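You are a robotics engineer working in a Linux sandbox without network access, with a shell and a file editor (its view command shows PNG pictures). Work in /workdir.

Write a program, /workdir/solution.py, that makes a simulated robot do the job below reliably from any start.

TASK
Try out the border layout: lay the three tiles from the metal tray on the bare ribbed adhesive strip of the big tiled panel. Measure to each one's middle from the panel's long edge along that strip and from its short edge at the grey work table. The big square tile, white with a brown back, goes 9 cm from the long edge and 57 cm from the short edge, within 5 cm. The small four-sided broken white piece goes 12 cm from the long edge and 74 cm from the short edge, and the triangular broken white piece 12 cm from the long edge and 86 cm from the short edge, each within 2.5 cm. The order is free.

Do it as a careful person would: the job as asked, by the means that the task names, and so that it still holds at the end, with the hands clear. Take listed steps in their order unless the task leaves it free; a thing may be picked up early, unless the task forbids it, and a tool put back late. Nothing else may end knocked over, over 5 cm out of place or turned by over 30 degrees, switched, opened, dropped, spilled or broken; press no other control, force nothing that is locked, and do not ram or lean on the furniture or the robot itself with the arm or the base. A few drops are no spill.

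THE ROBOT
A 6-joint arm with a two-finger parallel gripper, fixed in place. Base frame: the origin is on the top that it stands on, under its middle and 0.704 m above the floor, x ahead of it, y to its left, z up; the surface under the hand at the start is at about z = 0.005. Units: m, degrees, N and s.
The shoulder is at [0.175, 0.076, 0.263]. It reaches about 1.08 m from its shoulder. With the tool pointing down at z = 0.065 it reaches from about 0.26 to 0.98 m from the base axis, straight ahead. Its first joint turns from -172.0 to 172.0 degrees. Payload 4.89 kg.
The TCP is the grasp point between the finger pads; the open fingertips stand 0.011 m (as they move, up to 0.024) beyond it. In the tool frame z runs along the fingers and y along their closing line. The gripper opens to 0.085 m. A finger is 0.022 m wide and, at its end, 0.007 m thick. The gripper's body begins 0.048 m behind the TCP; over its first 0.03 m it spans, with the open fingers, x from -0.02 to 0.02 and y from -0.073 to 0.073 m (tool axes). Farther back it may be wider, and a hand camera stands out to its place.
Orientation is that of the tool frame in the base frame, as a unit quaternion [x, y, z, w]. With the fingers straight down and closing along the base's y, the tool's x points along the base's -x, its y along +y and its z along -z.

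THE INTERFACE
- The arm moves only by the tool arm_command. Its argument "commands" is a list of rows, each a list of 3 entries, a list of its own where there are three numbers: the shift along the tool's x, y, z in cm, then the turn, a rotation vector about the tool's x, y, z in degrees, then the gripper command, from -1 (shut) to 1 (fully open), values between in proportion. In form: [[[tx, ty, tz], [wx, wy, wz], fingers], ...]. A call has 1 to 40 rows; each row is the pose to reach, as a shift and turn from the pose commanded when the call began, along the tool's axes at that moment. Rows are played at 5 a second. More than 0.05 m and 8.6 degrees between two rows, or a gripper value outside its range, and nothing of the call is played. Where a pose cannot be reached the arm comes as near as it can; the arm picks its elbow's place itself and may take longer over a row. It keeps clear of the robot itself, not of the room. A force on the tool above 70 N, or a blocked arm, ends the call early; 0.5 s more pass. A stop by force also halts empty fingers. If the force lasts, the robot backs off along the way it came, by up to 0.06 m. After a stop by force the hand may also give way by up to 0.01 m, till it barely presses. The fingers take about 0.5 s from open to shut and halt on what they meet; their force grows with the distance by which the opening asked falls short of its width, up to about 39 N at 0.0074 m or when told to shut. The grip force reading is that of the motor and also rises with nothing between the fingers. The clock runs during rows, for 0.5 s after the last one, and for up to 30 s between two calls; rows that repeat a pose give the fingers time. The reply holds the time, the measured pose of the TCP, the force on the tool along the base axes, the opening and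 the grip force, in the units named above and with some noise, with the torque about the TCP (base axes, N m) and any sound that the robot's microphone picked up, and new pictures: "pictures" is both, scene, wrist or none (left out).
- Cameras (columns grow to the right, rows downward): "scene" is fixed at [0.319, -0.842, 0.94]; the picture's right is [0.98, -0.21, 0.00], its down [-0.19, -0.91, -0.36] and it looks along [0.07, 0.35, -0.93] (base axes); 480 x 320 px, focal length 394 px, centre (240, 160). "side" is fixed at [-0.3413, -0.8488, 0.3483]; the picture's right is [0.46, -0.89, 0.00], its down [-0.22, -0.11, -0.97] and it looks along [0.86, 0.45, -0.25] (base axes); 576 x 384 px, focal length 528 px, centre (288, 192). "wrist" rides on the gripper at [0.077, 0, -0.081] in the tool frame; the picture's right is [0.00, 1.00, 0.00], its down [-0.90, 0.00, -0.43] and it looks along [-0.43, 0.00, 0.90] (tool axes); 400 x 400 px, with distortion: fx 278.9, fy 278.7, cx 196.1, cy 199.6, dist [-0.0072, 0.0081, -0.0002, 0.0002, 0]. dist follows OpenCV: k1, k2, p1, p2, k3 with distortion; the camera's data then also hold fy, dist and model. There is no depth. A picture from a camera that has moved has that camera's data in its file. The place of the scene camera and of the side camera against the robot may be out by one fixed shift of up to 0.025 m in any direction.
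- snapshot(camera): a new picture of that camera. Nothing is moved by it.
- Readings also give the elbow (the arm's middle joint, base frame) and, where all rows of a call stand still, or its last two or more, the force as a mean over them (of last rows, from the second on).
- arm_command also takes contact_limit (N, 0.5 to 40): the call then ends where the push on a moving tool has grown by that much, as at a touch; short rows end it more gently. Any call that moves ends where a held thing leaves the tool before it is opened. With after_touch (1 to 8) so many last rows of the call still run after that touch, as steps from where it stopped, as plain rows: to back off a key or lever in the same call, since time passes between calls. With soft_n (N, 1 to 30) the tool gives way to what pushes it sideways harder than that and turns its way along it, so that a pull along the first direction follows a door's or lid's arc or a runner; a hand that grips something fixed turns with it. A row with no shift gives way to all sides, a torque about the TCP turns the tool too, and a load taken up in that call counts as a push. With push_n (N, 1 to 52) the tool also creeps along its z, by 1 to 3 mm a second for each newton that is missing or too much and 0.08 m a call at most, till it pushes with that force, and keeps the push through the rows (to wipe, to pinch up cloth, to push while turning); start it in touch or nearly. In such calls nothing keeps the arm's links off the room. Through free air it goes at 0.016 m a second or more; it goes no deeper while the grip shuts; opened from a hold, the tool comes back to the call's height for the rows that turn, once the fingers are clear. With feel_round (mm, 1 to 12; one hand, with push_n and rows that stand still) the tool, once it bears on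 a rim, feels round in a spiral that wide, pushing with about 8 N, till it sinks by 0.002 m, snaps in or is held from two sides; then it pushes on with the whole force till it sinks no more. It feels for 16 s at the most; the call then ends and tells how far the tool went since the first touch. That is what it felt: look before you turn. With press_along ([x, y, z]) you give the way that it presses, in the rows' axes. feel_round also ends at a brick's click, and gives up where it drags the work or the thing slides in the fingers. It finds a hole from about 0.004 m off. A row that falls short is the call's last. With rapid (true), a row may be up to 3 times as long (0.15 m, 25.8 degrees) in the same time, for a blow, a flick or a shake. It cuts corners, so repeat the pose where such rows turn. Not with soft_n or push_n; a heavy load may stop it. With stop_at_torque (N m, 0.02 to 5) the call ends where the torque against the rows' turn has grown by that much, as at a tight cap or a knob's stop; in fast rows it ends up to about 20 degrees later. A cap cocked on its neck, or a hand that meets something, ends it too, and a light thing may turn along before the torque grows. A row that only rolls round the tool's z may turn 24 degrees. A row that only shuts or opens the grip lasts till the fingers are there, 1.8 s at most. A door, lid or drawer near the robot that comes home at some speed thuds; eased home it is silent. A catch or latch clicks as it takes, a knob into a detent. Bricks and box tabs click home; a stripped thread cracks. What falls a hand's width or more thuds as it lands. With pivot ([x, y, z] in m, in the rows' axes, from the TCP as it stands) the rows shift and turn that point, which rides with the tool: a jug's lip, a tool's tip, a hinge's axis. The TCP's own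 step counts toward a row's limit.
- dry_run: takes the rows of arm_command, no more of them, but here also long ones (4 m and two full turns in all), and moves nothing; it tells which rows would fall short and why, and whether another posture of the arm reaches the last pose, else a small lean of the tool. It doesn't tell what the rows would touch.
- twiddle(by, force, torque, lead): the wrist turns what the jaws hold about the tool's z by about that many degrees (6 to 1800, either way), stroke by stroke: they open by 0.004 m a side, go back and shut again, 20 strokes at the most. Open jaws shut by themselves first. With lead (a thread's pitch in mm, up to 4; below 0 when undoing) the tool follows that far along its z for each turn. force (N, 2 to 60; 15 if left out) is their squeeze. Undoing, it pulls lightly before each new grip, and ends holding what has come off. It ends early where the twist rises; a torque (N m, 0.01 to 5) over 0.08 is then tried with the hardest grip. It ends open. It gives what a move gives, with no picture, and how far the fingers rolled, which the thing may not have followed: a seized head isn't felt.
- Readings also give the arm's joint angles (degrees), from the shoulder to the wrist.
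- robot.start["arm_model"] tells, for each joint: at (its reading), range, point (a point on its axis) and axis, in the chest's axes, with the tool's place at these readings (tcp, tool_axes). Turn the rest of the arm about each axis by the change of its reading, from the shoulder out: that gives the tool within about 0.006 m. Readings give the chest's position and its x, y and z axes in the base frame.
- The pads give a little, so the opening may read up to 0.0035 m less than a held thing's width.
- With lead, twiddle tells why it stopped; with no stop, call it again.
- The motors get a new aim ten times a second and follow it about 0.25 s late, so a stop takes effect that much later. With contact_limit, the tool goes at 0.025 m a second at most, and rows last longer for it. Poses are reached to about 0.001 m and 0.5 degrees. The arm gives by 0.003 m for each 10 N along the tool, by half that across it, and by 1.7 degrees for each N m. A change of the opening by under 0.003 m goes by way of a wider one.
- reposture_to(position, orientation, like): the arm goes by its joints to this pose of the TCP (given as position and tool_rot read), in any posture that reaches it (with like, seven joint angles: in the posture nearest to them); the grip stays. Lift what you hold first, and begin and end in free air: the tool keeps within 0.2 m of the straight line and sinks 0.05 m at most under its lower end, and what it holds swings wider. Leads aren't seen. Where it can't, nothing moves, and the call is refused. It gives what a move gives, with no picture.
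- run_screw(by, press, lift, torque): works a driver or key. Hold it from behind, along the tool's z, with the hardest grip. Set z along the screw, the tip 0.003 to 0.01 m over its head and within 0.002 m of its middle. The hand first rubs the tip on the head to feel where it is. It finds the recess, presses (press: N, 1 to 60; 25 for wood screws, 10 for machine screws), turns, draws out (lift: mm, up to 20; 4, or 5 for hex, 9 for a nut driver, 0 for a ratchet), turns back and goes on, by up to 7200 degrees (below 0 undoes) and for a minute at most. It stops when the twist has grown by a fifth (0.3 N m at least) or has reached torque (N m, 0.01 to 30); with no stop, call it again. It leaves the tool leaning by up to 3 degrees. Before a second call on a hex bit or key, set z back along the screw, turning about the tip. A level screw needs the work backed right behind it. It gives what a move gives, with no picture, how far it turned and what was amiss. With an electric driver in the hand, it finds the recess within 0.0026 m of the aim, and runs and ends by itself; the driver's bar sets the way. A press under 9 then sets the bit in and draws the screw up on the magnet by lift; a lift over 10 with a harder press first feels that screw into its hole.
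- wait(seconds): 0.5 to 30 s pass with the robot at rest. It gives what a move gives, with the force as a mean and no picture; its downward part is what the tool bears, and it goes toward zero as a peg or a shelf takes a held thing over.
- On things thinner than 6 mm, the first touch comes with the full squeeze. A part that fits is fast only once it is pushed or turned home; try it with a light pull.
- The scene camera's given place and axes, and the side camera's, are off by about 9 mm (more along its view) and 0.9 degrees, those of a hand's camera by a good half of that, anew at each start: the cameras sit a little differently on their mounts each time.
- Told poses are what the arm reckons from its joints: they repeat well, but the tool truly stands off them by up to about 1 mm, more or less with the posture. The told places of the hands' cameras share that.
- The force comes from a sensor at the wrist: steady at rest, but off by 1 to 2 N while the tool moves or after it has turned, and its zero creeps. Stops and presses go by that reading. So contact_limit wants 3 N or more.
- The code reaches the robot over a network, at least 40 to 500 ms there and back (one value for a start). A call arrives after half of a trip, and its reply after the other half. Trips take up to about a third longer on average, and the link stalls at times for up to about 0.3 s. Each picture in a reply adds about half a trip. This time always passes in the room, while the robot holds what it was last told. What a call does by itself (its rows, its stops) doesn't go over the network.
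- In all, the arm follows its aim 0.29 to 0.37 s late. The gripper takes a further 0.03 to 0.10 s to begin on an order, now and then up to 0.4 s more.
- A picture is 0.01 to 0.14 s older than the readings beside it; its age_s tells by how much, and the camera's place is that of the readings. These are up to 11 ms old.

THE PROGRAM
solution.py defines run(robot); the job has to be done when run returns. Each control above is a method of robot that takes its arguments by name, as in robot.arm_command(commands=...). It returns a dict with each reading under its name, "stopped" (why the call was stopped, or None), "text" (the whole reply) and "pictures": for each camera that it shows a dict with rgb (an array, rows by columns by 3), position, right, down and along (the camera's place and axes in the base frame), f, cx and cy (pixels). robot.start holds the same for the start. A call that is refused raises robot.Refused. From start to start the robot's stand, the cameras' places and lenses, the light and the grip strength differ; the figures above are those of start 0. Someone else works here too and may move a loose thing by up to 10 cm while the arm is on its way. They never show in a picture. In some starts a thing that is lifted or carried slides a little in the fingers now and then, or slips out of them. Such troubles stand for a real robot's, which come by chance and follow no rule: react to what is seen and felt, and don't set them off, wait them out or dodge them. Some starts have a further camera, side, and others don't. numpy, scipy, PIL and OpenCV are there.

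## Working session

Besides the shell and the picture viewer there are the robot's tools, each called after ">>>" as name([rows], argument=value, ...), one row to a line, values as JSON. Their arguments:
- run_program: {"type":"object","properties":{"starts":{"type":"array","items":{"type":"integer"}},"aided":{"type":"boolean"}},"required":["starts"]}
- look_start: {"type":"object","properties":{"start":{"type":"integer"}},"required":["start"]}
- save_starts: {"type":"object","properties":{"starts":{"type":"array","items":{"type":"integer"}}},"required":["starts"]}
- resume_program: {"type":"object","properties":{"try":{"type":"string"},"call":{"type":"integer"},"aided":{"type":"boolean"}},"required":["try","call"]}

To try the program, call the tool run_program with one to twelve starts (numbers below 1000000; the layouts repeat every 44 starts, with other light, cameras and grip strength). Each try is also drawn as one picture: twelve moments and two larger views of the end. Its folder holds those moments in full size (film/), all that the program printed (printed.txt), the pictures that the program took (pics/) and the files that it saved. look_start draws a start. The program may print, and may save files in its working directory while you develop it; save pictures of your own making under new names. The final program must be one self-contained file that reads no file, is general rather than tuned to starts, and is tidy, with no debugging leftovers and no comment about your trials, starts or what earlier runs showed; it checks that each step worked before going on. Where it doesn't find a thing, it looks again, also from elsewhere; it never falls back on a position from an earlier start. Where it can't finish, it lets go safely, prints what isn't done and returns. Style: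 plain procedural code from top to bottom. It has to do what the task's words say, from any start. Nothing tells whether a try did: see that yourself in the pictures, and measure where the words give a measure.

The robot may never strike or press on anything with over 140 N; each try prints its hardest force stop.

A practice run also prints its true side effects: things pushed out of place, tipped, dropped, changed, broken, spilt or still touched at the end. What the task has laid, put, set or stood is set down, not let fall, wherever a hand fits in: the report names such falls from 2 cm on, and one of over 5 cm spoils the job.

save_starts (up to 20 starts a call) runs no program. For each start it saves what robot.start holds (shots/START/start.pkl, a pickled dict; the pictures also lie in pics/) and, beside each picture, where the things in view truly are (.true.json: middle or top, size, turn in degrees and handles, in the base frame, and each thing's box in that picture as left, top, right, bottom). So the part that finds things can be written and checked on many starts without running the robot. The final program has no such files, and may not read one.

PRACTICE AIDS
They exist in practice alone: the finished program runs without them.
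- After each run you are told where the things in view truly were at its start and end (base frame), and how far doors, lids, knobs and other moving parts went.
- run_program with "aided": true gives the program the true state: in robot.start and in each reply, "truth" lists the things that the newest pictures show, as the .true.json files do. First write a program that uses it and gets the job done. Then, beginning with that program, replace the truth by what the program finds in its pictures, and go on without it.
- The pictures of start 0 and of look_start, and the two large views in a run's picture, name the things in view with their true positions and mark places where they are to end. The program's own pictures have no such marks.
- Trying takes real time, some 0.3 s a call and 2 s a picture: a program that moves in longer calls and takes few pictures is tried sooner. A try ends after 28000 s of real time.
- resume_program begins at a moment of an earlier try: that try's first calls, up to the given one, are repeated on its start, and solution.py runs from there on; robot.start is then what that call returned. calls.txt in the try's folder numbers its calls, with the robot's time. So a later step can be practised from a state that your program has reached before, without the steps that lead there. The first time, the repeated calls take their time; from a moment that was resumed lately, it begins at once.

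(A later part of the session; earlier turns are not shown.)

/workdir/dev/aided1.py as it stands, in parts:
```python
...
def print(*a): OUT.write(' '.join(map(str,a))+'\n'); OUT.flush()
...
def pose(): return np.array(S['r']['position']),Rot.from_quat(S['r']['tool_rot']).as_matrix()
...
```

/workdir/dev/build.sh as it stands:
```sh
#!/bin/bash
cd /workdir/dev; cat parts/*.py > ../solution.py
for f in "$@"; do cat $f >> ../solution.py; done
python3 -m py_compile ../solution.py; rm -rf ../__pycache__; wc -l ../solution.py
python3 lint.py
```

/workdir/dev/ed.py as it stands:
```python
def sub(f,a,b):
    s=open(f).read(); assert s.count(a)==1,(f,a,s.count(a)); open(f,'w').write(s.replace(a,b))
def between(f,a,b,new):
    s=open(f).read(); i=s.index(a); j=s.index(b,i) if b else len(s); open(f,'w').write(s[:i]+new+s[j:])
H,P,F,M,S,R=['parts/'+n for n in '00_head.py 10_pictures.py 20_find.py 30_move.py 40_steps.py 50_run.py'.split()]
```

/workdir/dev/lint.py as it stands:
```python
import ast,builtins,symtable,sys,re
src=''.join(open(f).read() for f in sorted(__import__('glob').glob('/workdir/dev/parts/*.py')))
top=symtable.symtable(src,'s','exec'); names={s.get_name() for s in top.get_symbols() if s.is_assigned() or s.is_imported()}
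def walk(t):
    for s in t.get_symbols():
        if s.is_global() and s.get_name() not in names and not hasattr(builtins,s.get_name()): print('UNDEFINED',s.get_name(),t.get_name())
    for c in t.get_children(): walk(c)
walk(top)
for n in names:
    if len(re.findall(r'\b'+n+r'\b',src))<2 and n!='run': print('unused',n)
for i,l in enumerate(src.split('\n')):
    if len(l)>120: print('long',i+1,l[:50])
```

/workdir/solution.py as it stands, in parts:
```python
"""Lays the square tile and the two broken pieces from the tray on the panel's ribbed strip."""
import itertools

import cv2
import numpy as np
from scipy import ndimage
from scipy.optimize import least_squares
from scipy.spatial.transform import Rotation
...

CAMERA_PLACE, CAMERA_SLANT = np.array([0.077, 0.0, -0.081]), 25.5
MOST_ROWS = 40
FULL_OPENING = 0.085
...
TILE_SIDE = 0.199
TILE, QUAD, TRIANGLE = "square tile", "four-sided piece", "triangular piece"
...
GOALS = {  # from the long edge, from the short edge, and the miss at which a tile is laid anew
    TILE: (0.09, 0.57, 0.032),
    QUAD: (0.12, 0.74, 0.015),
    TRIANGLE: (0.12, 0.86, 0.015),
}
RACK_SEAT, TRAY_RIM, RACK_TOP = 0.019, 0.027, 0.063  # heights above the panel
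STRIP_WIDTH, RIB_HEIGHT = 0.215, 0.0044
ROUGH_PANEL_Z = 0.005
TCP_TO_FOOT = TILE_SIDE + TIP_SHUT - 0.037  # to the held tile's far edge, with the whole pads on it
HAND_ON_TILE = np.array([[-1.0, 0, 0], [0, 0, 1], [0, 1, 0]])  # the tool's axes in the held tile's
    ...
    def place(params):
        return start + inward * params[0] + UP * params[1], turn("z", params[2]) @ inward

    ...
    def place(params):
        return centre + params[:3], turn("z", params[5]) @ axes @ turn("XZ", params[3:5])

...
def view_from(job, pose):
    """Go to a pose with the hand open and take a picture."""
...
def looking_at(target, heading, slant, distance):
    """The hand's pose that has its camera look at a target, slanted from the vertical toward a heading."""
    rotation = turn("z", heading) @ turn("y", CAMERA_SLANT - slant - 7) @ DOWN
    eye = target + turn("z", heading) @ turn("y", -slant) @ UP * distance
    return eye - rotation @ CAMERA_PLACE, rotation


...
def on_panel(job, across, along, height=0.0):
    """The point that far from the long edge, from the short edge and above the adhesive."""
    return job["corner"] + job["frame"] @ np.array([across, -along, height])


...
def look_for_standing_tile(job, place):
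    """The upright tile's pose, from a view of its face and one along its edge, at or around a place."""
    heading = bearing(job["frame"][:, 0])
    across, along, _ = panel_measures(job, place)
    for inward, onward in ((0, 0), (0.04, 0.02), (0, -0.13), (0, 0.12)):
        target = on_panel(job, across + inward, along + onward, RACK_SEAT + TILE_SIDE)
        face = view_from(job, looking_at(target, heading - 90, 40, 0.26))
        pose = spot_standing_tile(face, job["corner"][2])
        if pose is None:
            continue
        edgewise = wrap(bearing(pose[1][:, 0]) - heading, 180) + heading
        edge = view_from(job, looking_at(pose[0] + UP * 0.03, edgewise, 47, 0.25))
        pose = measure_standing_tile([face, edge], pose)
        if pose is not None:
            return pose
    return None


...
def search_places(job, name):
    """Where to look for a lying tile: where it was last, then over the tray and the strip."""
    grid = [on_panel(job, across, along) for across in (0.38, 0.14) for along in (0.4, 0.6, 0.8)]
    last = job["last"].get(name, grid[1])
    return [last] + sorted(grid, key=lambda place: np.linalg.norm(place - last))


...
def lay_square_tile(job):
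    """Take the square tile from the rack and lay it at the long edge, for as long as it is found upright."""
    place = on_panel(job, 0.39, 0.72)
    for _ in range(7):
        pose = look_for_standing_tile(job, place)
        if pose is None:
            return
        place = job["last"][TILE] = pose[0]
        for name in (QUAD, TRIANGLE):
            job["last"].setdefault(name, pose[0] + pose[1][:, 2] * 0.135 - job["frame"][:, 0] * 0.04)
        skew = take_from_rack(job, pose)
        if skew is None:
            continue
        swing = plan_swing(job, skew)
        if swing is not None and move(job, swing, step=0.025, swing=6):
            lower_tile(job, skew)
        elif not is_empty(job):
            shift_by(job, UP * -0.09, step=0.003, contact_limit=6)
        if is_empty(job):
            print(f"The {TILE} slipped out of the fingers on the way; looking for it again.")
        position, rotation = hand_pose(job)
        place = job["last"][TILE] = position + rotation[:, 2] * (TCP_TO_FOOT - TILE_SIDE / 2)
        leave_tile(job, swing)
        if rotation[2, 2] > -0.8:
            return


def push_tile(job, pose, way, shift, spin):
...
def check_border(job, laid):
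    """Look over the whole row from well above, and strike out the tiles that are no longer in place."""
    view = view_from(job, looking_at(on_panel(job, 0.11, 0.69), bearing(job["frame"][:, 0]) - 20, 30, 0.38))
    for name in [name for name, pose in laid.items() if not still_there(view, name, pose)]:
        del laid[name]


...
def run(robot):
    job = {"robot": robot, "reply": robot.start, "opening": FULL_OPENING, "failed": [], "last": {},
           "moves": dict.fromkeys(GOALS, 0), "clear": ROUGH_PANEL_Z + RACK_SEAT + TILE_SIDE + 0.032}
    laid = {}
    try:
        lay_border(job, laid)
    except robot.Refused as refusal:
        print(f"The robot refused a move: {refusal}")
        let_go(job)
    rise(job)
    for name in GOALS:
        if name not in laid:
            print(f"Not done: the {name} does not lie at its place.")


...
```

```bash
cd /workdir/dev; cat > e1.py <<'EOF'
from ed import *
sub(H,'''"""Lays the square tile and the two broken pieces from the tray on the panel's ribbed strip."""
''','''"""Lays the square tile and the two broken pieces from the tray on the panel's ribbed strip.

The hand camera measures the panel's two edges and finds each tile. The square tile is taken from the rack by
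its top edge and swung level; the pieces are gripped by their sides. Each is set down by touch, then measured
where it lies, and moved again until it is at its place.
"""
''')
sub(H,'''CAMERA_PLACE, CAMERA_SLANT = np.array([0.077, 0.0, -0.081]), 25.5
''','''CAMERA_PLACE, CAMERA_SLANT = np.array([0.077, 0.0, -0.081]), 25.5  # on the hand; for aiming only
''')
sub(H,'''RACK_SEAT, TRAY_RIM''','''ROW_MIDDLE = np.mean([goal[:2] for goal in GOALS.values()], 0)
RACK_SEAT, TRAY_RIM''')
sub(H,'''ROUGH_PANEL_Z = 0.005
''','''BESIDE_STRIP = STRIP_WIDTH + 0.17  # a look aimed this far from the long edge covers the panel next to the strip
ROUGH_PANEL_Z = 0.005  # till it is measured
''')
sub(S,'place = on_panel(job, 0.39, 0.72)','place = on_panel(job, BESIDE_STRIP, ROW_MIDDLE[1])')
sub(S,'((0, 0), (0.04, 0.02), (0, -0.13), (0, 0.12)):','((0, 0), (0.04, 0.02), (0, -0.13), (0, 0.12), (0.14, -0.06), (0.04, -0.3)):')
sub(S,'''    """Where to look for a lying tile: where it was last, then over the tray and the strip."""
    grid = [on_panel(job, across, along) for across in (0.38, 0.14) for along in (0.4, 0.6, 0.8)]''','''    """Where to look for a lying tile: where it is expected, then beside and along the strip."""
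    grid = [on_panel(job, across, along) for across in (BESIDE_STRIP, 0.14) for along in (0.4, 0.6, 0.8)]''')
sub(S,'''        for name in (QUAD, TRIANGLE):
            job["last"].setdefault(name, pose[0] + pose[1][:, 2] * 0.135 - job["frame"][:, 0] * 0.04)
''','''        before_rack = pose[0] + pose[1][:, 2] * 0.135 - job["frame"][:, 0] * 0.04
        for name in (QUAD, TRIANGLE):
            job["last"].setdefault(name, before_rack)
''')
sub(R,'looking_at(on_panel(job, 0.11, 0.69), bearing','looking_at(middle, bearing')
sub(R,'''    view = view_from(job, looking_at(middle''','''    middle = on_panel(job, ROW_MIDDLE[0], ROW_MIDDLE[1] - 0.033)
    view = view_from(job, looking_at(middle''')
between(R,'    job = {"robot"','    laid = {}\n    try','''    job = {
        "robot": robot,
        "reply": robot.start,  # the newest readings
        "opening": FULL_OPENING,  # what the fingers are told
        "clear": ROUGH_PANEL_Z + RACK_SEAT + TILE_SIDE + 0.032,  # the height at which the hand travels
        "last": {},  # where to look first for each tile
        "failed": [],  # grips that did not take, with their places
        "moves": dict.fromkeys(GOALS, 0),
    }
''')
import re
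for f in (H,P,F,M,S,R):
    s=open(f).read().strip('\n')+'\n'
    if f!=R: s+='\n\n'
    open(f,'w').write(s)
EOF
python3 e1.py; ./build.sh; python3 - <<'EOF'
import re
s=open('/workdir/solution.py').read()
print('3+ blank lines:',len(re.findall(r'\n\n\n\n',s)), 'single blank before def:', re.findall(r'[^\n]\n\ndef \w+',s))
print([l for l in s.split('\n') if re.search(r'open\(|pickle|truth|imwrite|debug|trial|TODO',l)])
print([l.strip() for l in s.split('\n') if 'print(' in l])
EOF
tail -52 ../solution.py
```

```text
1219 ../solution.py
3+ blank lines: 0 single blank before def: ['y\n\ndef turn', 's\n\ndef project', 's\n\ndef ribbing', 's\n\ndef brown_view', 'g\n\ndef hand_pose', 'l\n\ndef on_panel', 's\n\ndef look_for_standing_tile', 'e\n\ndef take_from_rack', 's\n\ndef grips_on', 'b\n\ndef bring_home']
[]
['print(f"The {TILE} slipped out of the fingers over the rack; looking for it again.")', 'print(f"The {TILE} slipped out of the fingers on the way; looking for it again.")', 'print(f"The {name} slipped out of the fingers; looking for it again.")', 'print(f"The {name} lies with its brown back up and cannot be turned over.")', 'print("The panel\'s edges were not found.")', 'print(f"The robot refused a move: {refusal}")', 'print(f"Not done: the {name} does not lie at its place.")']
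    view = view_from(job, looking_at(middle, bearing(job["frame"][:, 0]) - 20, 30, 0.38))
    for name in [name for name, pose in laid.items() if not still_there(view, name, pose)]:
        del laid[name]


def lay_border(job, laid):
    """Lay all three tiles; laid gets the pose of each one that is seen at its place."""
    if not measure_panel(job):
        print("The panel's edges were not found.")
        return
    lay_square_tile(job)
    job["clear"] = job["corner"][2] + RACK_TOP + 0.045
    for rounds_left in range(5, -1, -1):
        for name in GOALS:
            if name not in laid and job["moves"][name] < MOST_MOVES:
                pose = bring_home(job, name)
                if pose is not None:
                    laid[name] = pose
        if rounds_left:
            check_border(job, laid)
        if all(name in laid or job["moves"][name] >= MOST_MOVES for name in GOALS):
            return


def let_go(job):
    """Set down whatever is still held, and draw the fingers off it."""
    if job["opening"] == 0 and not is_empty(job):
        shift_by(job, UP * -0.11, step=0.003, contact_limit=6)
        set_grip(job, job["reply"]["opening"] + 0.014)
        shift_by(job, hand_pose(job)[1][:, 2] * -0.05, step=0.008)


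def run(robot):
    job = {
        "robot": robot,
        "reply": robot.start,  # the newest readings
        "opening": FULL_OPENING,  # what the fingers are told
        "clear": ROUGH_PANEL_Z + RACK_SEAT + TILE_SIDE + 0.032,  # the height at which the hand travels
        "last": {},  # where to look first for each tile
        "failed": [],  # grips that did not take, with their places
        "moves": dict.fromkeys(GOALS, 0),
    }
    laid = {}
    try:
        lay_border(job, laid)
    except robot.Refused as refusal:
        print(f"The robot refused a move: {refusal}")
        let_go(job)
    rise(job)
    for name in GOALS:
        if name not in laid:
            print(f"Not done: the {name} does not lie at its place.")
```

```bash
cd /workdir/dev; cat > e1.py <<'EOF'
from ed import *
sub(S,'''    """Take the square tile from the rack and lay it at the long edge, for as long as it is found upright."""''','''    """Take the square tile from the rack and lay it at the long edge. False if it remains upright."""''')
sub(S,'''        if pose is None:
            return
        place = job["last"][TILE] = pose[0]''','''        if pose is None:
            return True
        place = job["last"][TILE] = pose[0]''')
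sub(S,'''        if rotation[2, 2] > -0.8:
            return
''','''        if rotation[2, 2] > -0.8:
            return True
    return False
''')
sub(R,'''    lay_square_tile(job)
''','''    if not lay_square_tile(job):
        print(f"The {TILE} could not be taken from the rack and is in the way of the pieces.")
        return
''')
EOF
python3 e1.py; ./build.sh; grep -A30 "^def lay_square_tile" ../solution.py
```

```text
1222 ../solution.py
def lay_square_tile(job):
    """Take the square tile from the rack and lay it at the long edge. False if it remains upright."""
    place = on_panel(job, BESIDE_STRIP, ROW_MIDDLE[1])
    for _ in range(7):
        pose = look_for_standing_tile(job, place)
        if pose is None:
            return True
        place = job["last"][TILE] = pose[0]
        before_rack = pose[0] + pose[1][:, 2] * 0.135 - job["frame"][:, 0] * 0.04
        for name in (QUAD, TRIANGLE):
            job["last"].setdefault(name, before_rack)
        skew = take_from_rack(job, pose)
        if skew is None:
            continue
        swing = plan_swing(job, skew)
        if swing is not None and move(job, swing, step=0.025, swing=6):
            lower_tile(job, skew)
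        elif not is_empty(job):
            shift_by(job, UP * -0.09, step=0.003, contact_limit=6)
        if is_empty(job):
            print(f"The {TILE} slipped out of the fingers on the way; looking for it again.")
        position, rotation = hand_pose(job)
        place = job["last"][TILE] = position + rotation[:, 2] * (TCP_TO_FOOT - TILE_SIDE / 2)
        leave_tile(job, swing)
        if rotation[2, 2] > -0.8:
            return True
    return False


def push_tile(job, pose, way, shift, spin):
    """Slide the lying tile with both open fingertips, by a shift or round a bend that turns it by spin.
```

>>> run_program(starts=[5000,5001,5002,5003,5004,5005,5016,5017,5018,5019,5020,5022])

```text
start 5000: the program ran to its end; ended at 221 s after 105 calls; force stops 0; side effects: none; picture: runs/026_start5000/film.png
truly, at the start (base frame, m): square white tile middle [0.53, -0.725, 0.124], turned -99.0 degrees; third border spot on the panel top [0.236, -0.556, 0.005], turned -180.0 degrees; broken tile piece middle [0.537, -0.595, 0.02], turned 180.0 degrees; tiled panel middle [0.973, -1.222, -0.007], turned -180.0 degrees; broken tile piece middle [0.445, -0.583, 0.02], turned 180.0 degrees; tile behind the corner tile middle [0.491, -0.354, 0.008], turned -180.0 degrees; white tile middle [0.491, -0.556, 0.008], turned -180.0 degrees; front right corner tile middle [0.491, -0.152, 0.008], turned -180.0 degrees
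truly, at the end (base frame, m): square white tile middle [0.214, -0.562, 0.008], turned -180.0 degrees; third border spot on the panel top [0.236, -0.556, 0.005], turned -180.0 degrees; broken tile piece middle [0.244, -0.854, 0.008], turned 180.0 degrees; tiled panel middle [0.973, -1.222, -0.007], turned -180.0 degrees; broken tile piece middle [0.243, -0.734, 0.008], turned 180.0 degrees; white tile middle [0.491, -0.556, 0.008], turned -180.0 degrees; white tile middle [0.491, -0.759, 0.008], turned 180.0 degrees

start 5001: the program ran to its end; ended at 214 s after 108 calls; force stops 0; side effects: none; picture: runs/026_start5001/film.png
truly, at the start (base frame, m): square white tile middle [0.53, -0.775, 0.124], turned -99.0 degrees; third border spot on the panel top [0.236, -0.606, 0.005], turned -180.0 degrees; broken tile piece middle [0.537, -0.645, 0.02], turned 180.0 degrees; tiled panel middle [0.973, -1.272, -0.007], turned -180.0 degrees; broken tile piece middle [0.445, -0.633, 0.02], turned 180.0 degrees; front right corner tile middle [0.491, -0.202, 0.008], turned -180.0 degrees; tile behind the corner tile middle [0.491, -0.404, 0.008], turned -180.0 degrees; tile left of the corner tile middle [0.794, -0.201, 0.008], turned 180.0 degrees; white tile middle [0.794, -0.404, 0.008], turned -180.0 degrees
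truly, at the end (base frame, m): square white tile middle [0.214, -0.613, 0.008], turned 180.0 degrees; third border spot on the panel top [0.236, -0.606, 0.005], turned -180.0 degrees; broken tile piece middle [0.244, -0.903, 0.008], turned 180.0 degrees; tiled panel middle [0.973, -1.272, -0.007], turned -180.0 degrees; broken tile piece middle [0.245, -0.782, 0.008], turned -180.0 degrees; white tile middle [0.491, -0.606, 0.008], turned -180.0 degrees

start 5002: the program ran to its end; ended at 218 s after 105 calls; force stops 0; side effects: none; picture: runs/026_start5002/film.png
truly, at the start (base frame, m): square white tile middle [0.53, -0.725, 0.124], turned -99.0 degrees; third border spot on the panel top [0.236, -0.556, 0.005], turned -180.0 degrees; broken tile piece middle [0.537, -0.595, 0.02], turned 180.0 degrees; tiled panel middle [0.973, -1.222, -0.007], turned -180.0 degrees; broken tile piece middle [0.445, -0.583, 0.02], turned 180.0 degrees; tile behind the corner tile middle [0.491, -0.354, 0.008], turned -180.0 degrees; front right corner tile middle [0.491, -0.152, 0.008], turned -180.0 degrees; white tile middle [0.491, -0.556, 0.008], turned -180.0 degrees
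truly, at the end (base frame, m): square white tile middle [0.214, -0.563, 0.008], turned 180.0 degrees; third border spot on the panel top [0.236, -0.556, 0.005], turned -180.0 degrees; broken tile piece middle [0.246, -0.853, 0.008], turned -179.0 degrees; tiled panel middle [0.973, -1.222, -0.007], turned -180.0 degrees; broken tile piece middle [0.244, -0.733, 0.008], turned -180.0 degrees; white tile middle [0.491, -0.556, 0.008], turned -180.0 degrees; white tile middle [0.491, -0.759, 0.008], turned 180.0 degrees

start 5003: the program ran to its end; ended at 227 s after 108 calls; force stops 0; side effects: none; picture: runs/026_start5003/film.png
truly, at the start (base frame, m): square white tile middle [0.53, -0.775, 0.124], turned -99.0 degrees; third border spot on the panel top [0.236, -0.606, 0.005], turned -180.0 degrees; broken tile piece middle [0.537, -0.645, 0.02], turned 180.0 degrees; tiled panel middle [0.973, -1.272, -0.007], turned -180.0 degrees; broken tile piece middle [0.445, -0.633, 0.02], turned 180.0 degrees; tile behind the corner tile middle [0.491, -0.404, 0.008], turned -180.0 degrees; front right corner tile middle [0.491, -0.202, 0.008], turned -180.0 degrees; white tile middle [0.491, -0.606, 0.008], turned -180.0 degrees
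truly, at the end (base frame, m): square white tile middle [0.213, -0.612, 0.008], turned -180.0 degrees; third border spot on the panel top [0.236, -0.606, 0.005], turned -180.0 degrees; broken tile piece middle [0.245, -0.902, 0.008], turned 180.0 degrees; tiled panel middle [0.973, -1.272, -0.007], turned -180.0 degrees; broken tile piece middle [0.244, -0.783, 0.008], turned -180.0 degrees; white tile middle [0.491, -0.606, 0.008], turned -180.0 degrees; white tile middle [0.491, -0.809, 0.008], turned 180.0 degrees

start 5004: the program ran to its end; ended at 231 s after 110 calls; force stops 0; side effects: none; picture: runs/026_start5004/film.png
truly, at the start (base frame, m): square white tile middle [0.53, -0.725, 0.124], turned -99.0 degrees; third border spot on the panel top [0.236, -0.556, 0.005], turned 180.0 degrees; broken tile piece middle [0.537, -0.595, 0.02], turned 180.0 degrees; tiled panel middle [0.972, -1.222, -0.007], turned 180.0 degrees; broken tile piece middle [0.445, -0.583, 0.02], turned 180.0 degrees
truly, at the end (base frame, m): square white tile middle [0.213, -0.561, 0.008], turned 180.0 degrees; third border spot on the panel top [0.236, -0.556, 0.005], turned 180.0 degrees; broken tile piece middle [0.244, -0.853, 0.008], turned 180.0 degrees; tiled panel middle [0.972, -1.222, -0.007], turned 180.0 degrees; broken tile piece middle [0.244, -0.732, 0.008], turned 180.0 degrees; white tile middle [0.491, -0.557, 0.008], turned 180.0 degrees; white tile middle [0.491, -0.759, 0.008], turned 180.0 degrees

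start 5005: the program ran to its end; ended at 269 s after 110 calls; force stops 0; side effects: none; picture: runs/026_start5005/film.png
truly, at the start (base frame, m): square white tile middle [0.53, -0.775, 0.124], turned -99.0 degrees; third border spot on the panel top [0.236, -0.606, 0.005], turned -180.0 degrees; broken tile piece middle [0.537, -0.645, 0.02], turned 180.0 degrees; tiled panel middle [0.973, -1.272, -0.007], turned -180.0 degrees; broken tile piece middle [0.445, -0.633, 0.02], turned 180.0 degrees
truly, at the end (base frame, m): square white tile middle [0.214, -0.612, 0.008], turned 179.0 degrees; third border spot on the panel top [0.236, -0.606, 0.005], turned -180.0 degrees; broken tile piece middle [0.245, -0.902, 0.008], turned -180.0 degrees; tiled panel middle [0.973, -1.272, -0.007], turned -180.0 degrees; broken tile piece middle [0.245, -0.783, 0.008], turned 180.0 degrees; white tile middle [0.491, -0.606, 0.008], turned -180.0 degrees; white tile middle [0.491, -0.809, 0.008], turned 180.0 degrees

start 5016: the program ran to its end; ended at 235 s after 104 calls; force stops 0; side effects: none; picture: runs/026_start5016/film.png
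truly, at the start (base frame, m): square white tile middle [0.58, -0.675, 0.124], turned -99.0 degrees; third border spot on the panel top [0.286, -0.506, 0.005], turned -180.0 degrees; broken tile piece middle [0.587, -0.545, 0.02], turned 180.0 degrees; tiled panel middle [1.023, -1.172, -0.007], turned -180.0 degrees; broken tile piece middle [0.495, -0.533, 0.02], turned 180.0 degrees; front right corner tile middle [0.541, -0.102, 0.008], turned -180.0 degrees; tile behind the corner tile middle [0.541, -0.304, 0.008], turned -180.0 degrees; tiling sponge middle [0.475, 0.17, 0.023]; tile left of the corner tile middle [0.844, -0.101, 0.008], turned 180.0 degrees
truly, at the end (base frame, m): square white tile middle [0.263, -0.512, 0.008], turned -180.0 degrees; third border spot on the panel top [0.286, -0.506, 0.005], turned -180.0 degrees; broken tile piece middle [0.294, -0.802, 0.008], turned 180.0 degrees; tiled panel middle [1.023, -1.172, -0.007], turned -180.0 degrees; broken tile piece middle [0.294, -0.683, 0.008], turned -180.0 degrees; white tile middle [0.541, -0.506, 0.008], turned -180.0 degrees; white tile middle [0.541, -0.709, 0.008], turned 180.0 degrees

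start 5017: the program ran to its end; ended at 304 s after 131 calls; force stops 0; side effects: none; picture: runs/026_start5017/film.png
truly, at the start (base frame, m): square white tile middle [0.53, -0.775, 0.124], turned -99.0 degrees; third border spot on the panel top [0.236, -0.606, 0.005], turned -180.0 degrees; broken tile piece middle [0.537, -0.645, 0.02], turned 180.0 degrees; tiled panel middle [0.973, -1.272, -0.007], turned -180.0 degrees; broken tile piece middle [0.445, -0.633, 0.02], turned 180.0 degrees
truly, at the end (base frame, m): square white tile middle [0.214, -0.612, 0.008], turned 180.0 degrees; third border spot on the panel top [0.236, -0.606, 0.005], turned -180.0 degrees; broken tile piece middle [0.246, -0.903, 0.008], turned 180.0 degrees; tiled panel middle [0.973, -1.272, -0.007], turned -180.0 degrees; broken tile piece middle [0.245, -0.783, 0.008], turned 180.0 degrees; white tile middle [0.491, -0.606, 0.008], turned -180.0 degrees; white tile middle [0.491, -0.809, 0.008], turned 180.0 degrees

start 5018: the program ran to its end; ended at 264 s after 124 calls; force stops 0; side effects: none; picture: runs/026_start5018/film.png
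truly, at the start (base frame, m): square white tile middle [0.53, -0.725, 0.124], turned -99.0 degrees; third border spot on the panel top [0.236, -0.556, 0.005], turned -180.0 degrees; broken tile piece middle [0.537, -0.595, 0.02], turned 180.0 degrees; tiled panel middle [0.973, -1.222, -0.007], turned -180.0 degrees; broken tile piece middle [0.445, -0.583, 0.02], turned 180.0 degrees; front right corner tile middle [0.491, -0.152, 0.008], turned -180.0 degrees; tile behind the corner tile middle [0.491, -0.354, 0.008], turned -180.0 degrees; white tile middle [0.491, -0.556, 0.008], turned -180.0 degrees
truly, at the end (base frame, m): square white tile middle [0.215, -0.56, 0.008], turned -180.0 degrees; third border spot on the panel top [0.236, -0.556, 0.005], turned -180.0 degrees; broken tile piece middle [0.244, -0.853, 0.008], turned 180.0 degrees; tiled panel middle [0.973, -1.222, -0.007], turned -180.0 degrees; broken tile piece middle [0.245, -0.732, 0.008], turned 179.0 degrees; white tile middle [0.491, -0.556, 0.008], turned -180.0 degrees; white tile middle [0.491, -0.759, 0.008], turned 180.0 degrees
The four-sided piece slipped out of the fingers; looking for it again.

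start 5019: the program ran to its end; ended at 242 s after 106 calls; force stops 0; side effects: none; picture: runs/026_start5019/film.png
truly, at the start (base frame, m): square white tile middle [0.58, -0.675, 0.124], turned -99.0 degrees; third border spot on the panel top [0.286, -0.506, 0.005], turned -180.0 degrees; broken tile piece middle [0.587, -0.545, 0.02], turned 180.0 degrees; tiled panel middle [1.023, -1.172, -0.007], turned -180.0 degrees; broken tile piece middle [0.495, -0.533, 0.02], turned 180.0 degrees; white tile middle [0.541, -0.506, 0.008], turned -180.0 degrees; white tile middle [0.541, -0.709, 0.008], turned 180.0 degrees
truly, at the end (base frame, m): square white tile middle [0.263, -0.51, 0.008], turned -180.0 degrees; third border spot on the panel top [0.286, -0.506, 0.005], turned -180.0 degrees; broken tile piece middle [0.296, -0.803, 0.008], turned -180.0 degrees; tiled panel middle [1.023, -1.172, -0.007], turned -180.0 degrees; broken tile piece middle [0.295, -0.683, 0.008], turned 180.0 degrees; white tile middle [0.541, -0.506, 0.008], turned -180.0 degrees; white tile middle [0.541, -0.709, 0.008], turned 180.0 degrees

start 5020: the program ran to its end; ended at 236 s after 109 calls; force stops 0; side effects: none; picture: runs/026_start5020/film.png
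truly, at the start (base frame, m): square white tile middle [0.53, -0.775, 0.124], turned -99.0 degrees; third border spot on the panel top [0.236, -0.606, 0.005], turned -180.0 degrees; broken tile piece middle [0.537, -0.645, 0.02], turned 180.0 degrees; tiled panel middle [0.973, -1.272, -0.007], turned -180.0 degrees; broken tile piece middle [0.445, -0.633, 0.02], turned 180.0 degrees
truly, at the end (base frame, m): square white tile middle [0.214, -0.612, 0.008], turned -180.0 degrees; third border spot on the panel top [0.236, -0.606, 0.005], turned -180.0 degrees; broken tile piece middle [0.245, -0.904, 0.008], turned -180.0 degrees; tiled panel middle [0.973, -1.272, -0.007], turned -180.0 degrees; broken tile piece middle [0.245, -0.783, 0.008], turned -180.0 degrees; white tile middle [0.491, -0.606, 0.008], turned -180.0 degrees; white tile middle [0.491, -0.809, 0.008], turned 180.0 degrees

start 5022: the program ran to its end; ended at 240 s after 104 calls; force stops 0; side effects: none; picture: runs/026_start5022/film.png
truly, at the start (base frame, m): square white tile middle [0.58, -0.675, 0.124], turned -99.0 degrees; third border spot on the panel top [0.286, -0.506, 0.005], turned -180.0 degrees; broken tile piece middle [0.587, -0.545, 0.02], turned 180.0 degrees; tiled panel middle [1.023, -1.172, -0.007], turned -180.0 degrees; broken tile piece middle [0.495, -0.533, 0.02], turned 180.0 degrees; front right corner tile middle [0.541, -0.102, 0.008], turned -180.0 degrees; tile behind the corner tile middle [0.541, -0.304, 0.008], turned -180.0 degrees
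truly, at the end (base frame, m): square white tile middle [0.263, -0.511, 0.008], turned 180.0 degrees; third border spot on the panel top [0.286, -0.506, 0.005], turned -180.0 degrees; broken tile piece middle [0.294, -0.804, 0.008], turned 180.0 degrees; tiled panel middle [1.023, -1.172, -0.007], turned -180.0 degrees; broken tile piece middle [0.294, -0.684, 0.008], turned 180.0 degrees; white tile middle [0.541, -0.506, 0.008], turned -180.0 degrees; white tile middle [0.541, -0.709, 0.008], turned 180.0 degrees
```

View /workdir/runs/026_start5017/film.png

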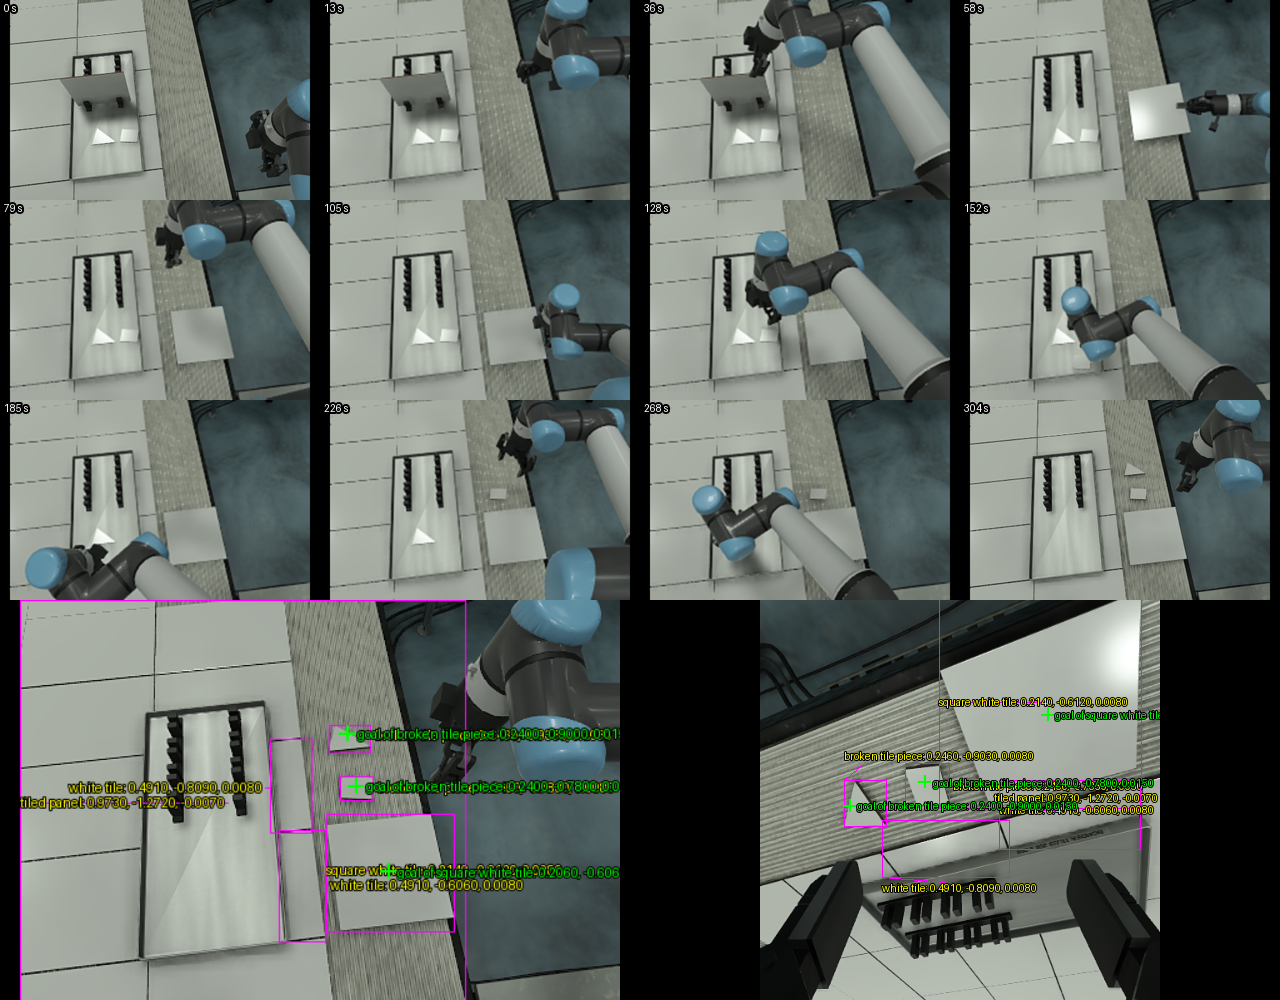

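>>> run_program(starts=[70400,70401,70402,70403,70404,70405,70406,70407,70408,70409,70410,70412])

```text
start 70400: the program ran to its end; ended at 309 s after 146 calls; force stops 0; side effects: none; picture: runs/027_start70400/film.png
truly, at the start (base frame, m): square white tile middle [0.58, -0.675, 0.124], turned -99.0 degrees; third border spot on the panel top [0.286, -0.506, 0.005], turned -180.0 degrees; broken tile piece middle [0.587, -0.545, 0.02], turned 180.0 degrees; tiled panel middle [1.023, -1.172, -0.007], turned -180.0 degrees; broken tile piece middle [0.495, -0.533, 0.02], turned 180.0 degrees; tile behind the corner tile middle [0.541, -0.304, 0.008], turned -180.0 degrees; front right corner tile middle [0.541, -0.102, 0.008], turned -180.0 degrees; white tile middle [0.541, -0.506, 0.008], turned -180.0 degrees
truly, at the end (base frame, m): square white tile middle [0.263, -0.513, 0.008], turned 180.0 degrees; third border spot on the panel top [0.286, -0.506, 0.005], turned -180.0 degrees; broken tile piece middle [0.296, -0.804, 0.008], turned -179.0 degrees; tiled panel middle [1.023, -1.172, -0.007], turned -180.0 degrees; broken tile piece middle [0.294, -0.683, 0.008], turned 180.0 degrees; white tile middle [0.541, -0.506, 0.008], turned -180.0 degrees

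start 70401: the program ran to its end; ended at 261 s after 108 calls; force stops 0; side effects: none; picture: runs/027_start70401/film.png
truly, at the start (base frame, m): square white tile middle [0.53, -0.775, 0.124], turned -99.0 degrees; third border spot on the panel top [0.236, -0.606, 0.005], turned -180.0 degrees; broken tile piece middle [0.537, -0.645, 0.02], turned 180.0 degrees; tiled panel middle [0.973, -1.272, -0.007], turned -180.0 degrees; broken tile piece middle [0.445, -0.633, 0.02], turned 180.0 degrees; tile behind the corner tile middle [0.491, -0.404, 0.008], turned -180.0 degrees; front right corner tile middle [0.491, -0.202, 0.008], turned -180.0 degrees; white tile middle [0.491, -0.606, 0.008], turned -180.0 degrees
truly, at the end (base frame, m): square white tile middle [0.214, -0.609, 0.008], turned -180.0 degrees; third border spot on the panel top [0.236, -0.606, 0.005], turned -180.0 degrees; broken tile piece middle [0.246, -0.903, 0.008], turned 180.0 degrees; tiled panel middle [0.973, -1.272, -0.007], turned -180.0 degrees; broken tile piece middle [0.245, -0.782, 0.008], turned 180.0 degrees; white tile middle [0.491, -0.606, 0.008], turned -180.0 degrees; white tile middle [0.491, -0.809, 0.008], turned 180.0 degrees

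start 70402: the program ran to its end; ended at 209 s after 105 calls; force stops 0; side effects: none; picture: runs/027_start70402/film.png
truly, at the start (base frame, m): square white tile middle [0.53, -0.725, 0.124], turned -99.0 degrees; third border spot on the panel top [0.236, -0.556, 0.005], turned -180.0 degrees; broken tile piece middle [0.537, -0.595, 0.02], turned 180.0 degrees; tiled panel middle [0.973, -1.222, -0.007], turned -180.0 degrees; broken tile piece middle [0.445, -0.583, 0.02], turned 180.0 degrees; tile behind the corner tile middle [0.491, -0.354, 0.008], turned -180.0 degrees; front right corner tile middle [0.491, -0.152, 0.008], turned -180.0 degrees; white tile middle [0.491, -0.556, 0.008], turned -180.0 degrees
truly, at the end (base frame, m): square white tile middle [0.214, -0.56, 0.008], turned 180.0 degrees; third border spot on the panel top [0.236, -0.556, 0.005], turned -180.0 degrees; broken tile piece middle [0.243, -0.853, 0.008], turned 180.0 degrees; tiled panel middle [0.973, -1.222, -0.007], turned -180.0 degrees; broken tile piece middle [0.245, -0.733, 0.008], turned 180.0 degrees; white tile middle [0.491, -0.556, 0.008], turned -180.0 degrees; white tile middle [0.491, -0.759, 0.008], turned 180.0 degrees

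start 70403: the program ran to its end; ended at 233 s after 104 calls; force stops 0; side effects: none; picture: runs/027_start70403/film.png
truly, at the start (base frame, m): square white tile middle [0.58, -0.675, 0.124], turned -99.0 degrees; third border spot on the panel top [0.286, -0.506, 0.005], turned -180.0 degrees; broken tile piece middle [0.587, -0.545, 0.02], turned 180.0 degrees; tiled panel middle [1.023, -1.172, -0.007], turned -180.0 degrees; broken tile piece middle [0.495, -0.533, 0.02], turned 180.0 degrees; white tile middle [0.541, -0.506, 0.008], turned -180.0 degrees; tile behind the corner tile middle [0.541, -0.304, 0.008], turned -180.0 degrees
truly, at the end (base frame, m): square white tile middle [0.264, -0.511, 0.008], turned -180.0 degrees; third border spot on the panel top [0.286, -0.506, 0.005], turned -180.0 degrees; broken tile piece middle [0.294, -0.801, 0.008], turned 180.0 degrees; tiled panel middle [1.023, -1.172, -0.007], turned -180.0 degrees; broken tile piece middle [0.294, -0.681, 0.008], turned 180.0 degrees; white tile middle [0.541, -0.506, 0.008], turned -180.0 degrees; white tile middle [0.541, -0.709, 0.008], turned 180.0 degrees

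start 70404: the program ran to its end; ended at 256 s after 124 calls; force stops 0; side effects: none; picture: runs/027_start70404/film.png
truly, at the start (base frame, m): square white tile middle [0.53, -0.775, 0.124], turned -99.0 degrees; third border spot on the panel top [0.236, -0.606, 0.005], turned 180.0 degrees; broken tile piece middle [0.537, -0.645, 0.02], turned 180.0 degrees; tiled panel middle [0.972, -1.272, -0.007], turned 180.0 degrees; broken tile piece middle [0.445, -0.633, 0.02], turned 180.0 degrees; front right corner tile middle [0.491, -0.202, 0.008], turned -180.0 degrees; tiling sponge middle [0.425, 0.07, 0.023]; tile behind the corner tile middle [0.491, -0.404, 0.008], turned -180.0 degrees
truly, at the end (base frame, m): square white tile middle [0.213, -0.613, 0.008], turned 179.0 degrees; third border spot on the panel top [0.236, -0.606, 0.005], turned 180.0 degrees; broken tile piece middle [0.243, -0.902, 0.008], turned 180.0 degrees; tiled panel middle [0.972, -1.272, -0.007], turned 180.0 degrees; broken tile piece middle [0.244, -0.783, 0.008], turned -180.0 degrees; white tile middle [0.491, -0.607, 0.008], turned 180.0 degrees; white tile middle [0.491, -0.809, 0.008], turned 180.0 degrees
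The four-sided piece slipped out of the fingers; looking for it again.

start 70405: the program ran to its end; ended at 223 s after 106 calls; force stops 0; side effects: none; picture: runs/027_start70405/film.png
truly, at the start (base frame, m): square white tile middle [0.53, -0.725, 0.124], turned -99.0 degrees; third border spot on the panel top [0.236, -0.556, 0.005], turned -180.0 degrees; broken tile piece middle [0.537, -0.595, 0.02], turned 180.0 degrees; tiled panel middle [0.973, -1.222, -0.007], turned -180.0 degrees; broken tile piece middle [0.445, -0.583, 0.02], turned 180.0 degrees; tile behind the corner tile middle [0.491, -0.354, 0.008], turned -180.0 degrees; white tile middle [0.491, -0.556, 0.008], turned -180.0 degrees
truly, at the end (base frame, m): square white tile middle [0.214, -0.559, 0.008], turned -180.0 degrees; third border spot on the panel top [0.236, -0.556, 0.005], turned -180.0 degrees; broken tile piece middle [0.246, -0.853, 0.008], turned 180.0 degrees; tiled panel middle [0.973, -1.222, -0.007], turned -180.0 degrees; broken tile piece middle [0.244, -0.732, 0.008], turned 180.0 degrees; white tile middle [0.491, -0.556, 0.008], turned -180.0 degrees; white tile middle [0.491, -0.759, 0.008], turned 180.0 degrees

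start 70406: the program ran to its end; ended at 236 s after 103 calls; force stops 0; side effects: none; picture: runs/027_start70406/film.png
truly, at the start (base frame, m): square white tile middle [0.58, -0.675, 0.124], turned -99.0 degrees; third border spot on the panel top [0.286, -0.506, 0.005], turned 180.0 degrees; broken tile piece middle [0.587, -0.545, 0.02], turned 180.0 degrees; tiled panel middle [1.022, -1.172, -0.007], turned 180.0 degrees; broken tile piece middle [0.495, -0.533, 0.02], turned 180.0 degrees
truly, at the end (base frame, m): square white tile middle [0.263, -0.51, 0.008], turned -180.0 degrees; third border spot on the panel top [0.286, -0.506, 0.005], turned 180.0 degrees; broken tile piece middle [0.296, -0.802, 0.008], turned -180.0 degrees; tiled panel middle [1.022, -1.172, -0.007], turned 180.0 degrees; broken tile piece middle [0.297, -0.674, 0.008], turned 176.0 degrees; white tile middle [0.541, -0.507, 0.008], turned 180.0 degrees; white tile middle [0.541, -0.709, 0.008], turned 180.0 degrees
The four-sided piece slipped out of the fingers; looking for it again.

start 70407: the program ran to its end; ended at 224 s after 108 calls; force stops 0; side effects: none; picture: runs/027_start70407/film.png
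truly, at the start (base frame, m): square white tile middle [0.53, -0.775, 0.124], turned -99.0 degrees; third border spot on the panel top [0.236, -0.606, 0.005], turned 180.0 degrees; broken tile piece middle [0.537, -0.645, 0.02], turned 180.0 degrees; tiled panel middle [0.972, -1.272, -0.007], turned 180.0 degrees; broken tile piece middle [0.445, -0.633, 0.02], turned 180.0 degrees; front right corner tile middle [0.491, -0.202, 0.008], turned -180.0 degrees; tile behind the corner tile middle [0.491, -0.404, 0.008], turned -180.0 degrees; tiling sponge middle [0.425, 0.07, 0.023]
truly, at the end (base frame, m): square white tile middle [0.213, -0.612, 0.008], turned -180.0 degrees; third border spot on the panel top [0.236, -0.606, 0.005], turned 180.0 degrees; broken tile piece middle [0.244, -0.903, 0.008], turned 180.0 degrees; tiled panel middle [0.972, -1.272, -0.007], turned 180.0 degrees; broken tile piece middle [0.244, -0.783, 0.008], turned 180.0 degrees; white tile middle [0.491, -0.607, 0.008], turned 180.0 degrees

start 70408: the program ran to its end; ended at 220 s after 105 calls; force stops 0; side effects: none; picture: runs/027_start70408/film.png
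truly, at the start (base frame, m): square white tile middle [0.53, -0.725, 0.124], turned -99.0 degrees; third border spot on the panel top [0.236, -0.556, 0.005], turned -180.0 degrees; broken tile piece middle [0.537, -0.595, 0.02], turned 180.0 degrees; tiled panel middle [0.973, -1.222, -0.007], turned -180.0 degrees; broken tile piece middle [0.445, -0.583, 0.02], turned 180.0 degrees; white tile middle [0.491, -0.556, 0.008], turned -180.0 degrees; tile behind the corner tile middle [0.491, -0.354, 0.008], turned -180.0 degrees
truly, at the end (base frame, m): square white tile middle [0.214, -0.562, 0.008], turned -180.0 degrees; third border spot on the panel top [0.236, -0.556, 0.005], turned -180.0 degrees; broken tile piece middle [0.244, -0.852, 0.008], turned 180.0 degrees; tiled panel middle [0.973, -1.222, -0.007], turned -180.0 degrees; broken tile piece middle [0.246, -0.732, 0.008], turned 180.0 degrees; white tile middle [0.491, -0.556, 0.008], turned -180.0 degrees; white tile middle [0.491, -0.759, 0.008], turned 180.0 degrees

start 70409: the program ran to its end; ended at 238 s after 104 calls; force stops 0; side effects: none; picture: runs/027_start70409/film.png
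truly, at the start (base frame, m): square white tile middle [0.58, -0.675, 0.124], turned -99.0 degrees; third border spot on the panel top [0.286, -0.506, 0.005], turned -180.0 degrees; broken tile piece middle [0.587, -0.545, 0.02], turned 180.0 degrees; tiled panel middle [1.023, -1.172, -0.007], turned -180.0 degrees; broken tile piece middle [0.495, -0.533, 0.02], turned 180.0 degrees; tile behind the corner tile middle [0.541, -0.304, 0.008], turned -180.0 degrees; front right corner tile middle [0.541, -0.102, 0.008], turned -180.0 degrees; white tile middle [0.541, -0.506, 0.008], turned -180.0 degrees
truly, at the end (base frame, m): square white tile middle [0.263, -0.519, 0.008], turned 179.0 degrees; third border spot on the panel top [0.286, -0.506, 0.005], turned -180.0 degrees; broken tile piece middle [0.291, -0.804, 0.008], turned 180.0 degrees; tiled panel middle [1.023, -1.172, -0.007], turned -180.0 degrees; broken tile piece middle [0.294, -0.684, 0.008], turned 180.0 degrees; white tile middle [0.541, -0.506, 0.008], turned -180.0 degrees

start 70410: the program ran to its end; ended at 215 s after 108 calls; force stops 0; side effects: none; picture: runs/027_start70410/film.png
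truly, at the start (base frame, m): square white tile middle [0.53, -0.775, 0.124], turned -99.0 degrees; third border spot on the panel top [0.236, -0.606, 0.005], turned -180.0 degrees; broken tile piece middle [0.537, -0.645, 0.02], turned 180.0 degrees; tiled panel middle [0.973, -1.272, -0.007], turned -180.0 degrees; broken tile piece middle [0.445, -0.633, 0.02], turned 180.0 degrees; white tile middle [0.491, -0.606, 0.008], turned -180.0 degrees; tile behind the corner tile middle [0.491, -0.404, 0.008], turned -180.0 degrees
truly, at the end (base frame, m): square white tile middle [0.213, -0.612, 0.008], turned 180.0 degrees; third border spot on the panel top [0.236, -0.606, 0.005], turned -180.0 degrees; broken tile piece middle [0.244, -0.903, 0.008], turned 180.0 degrees; tiled panel middle [0.973, -1.272, -0.007], turned -180.0 degrees; broken tile piece middle [0.244, -0.784, 0.008], turned 179.0 degrees; white tile middle [0.491, -0.606, 0.008], turned -180.0 degrees

start 70412: the program ran to its end; ended at 221 s after 104 calls; force stops 0; side effects: none; picture: runs/027_start70412/film.png
truly, at the start (base frame, m): square white tile middle [0.58, -0.675, 0.124], turned -99.0 degrees; third border spot on the panel top [0.286, -0.506, 0.005], turned -180.0 degrees; broken tile piece middle [0.587, -0.545, 0.02], turned 180.0 degrees; tiled panel middle [1.023, -1.172, -0.007], turned -180.0 degrees; broken tile piece middle [0.495, -0.533, 0.02], turned 180.0 degrees; tile behind the corner tile middle [0.541, -0.304, 0.008], turned -180.0 degrees; front right corner tile middle [0.541, -0.102, 0.008], turned -180.0 degrees; white tile middle [0.541, -0.506, 0.008], turned -180.0 degrees; white tile middle [0.844, -0.304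, 0.008], turned -180.0 degrees; tile left of the corner tile middle [0.844, -0.101, 0.008], turned 180.0 degrees
truly, at the end (base frame, m): square white tile middle [0.264, -0.512, 0.008], turned -180.0 degrees; third border spot on the panel top [0.286, -0.506, 0.005], turned -180.0 degrees; broken tile piece middle [0.295, -0.804, 0.008], turned -180.0 degrees; tiled panel middle [1.023, -1.172, -0.007], turned -180.0 degrees; broken tile piece middle [0.295, -0.684, 0.008], turned -180.0 degrees; white tile middle [0.541, -0.506, 0.008], turned -180.0 degrees; white tile middle [0.541, -0.709, 0.008], turned 180.0 degrees
```

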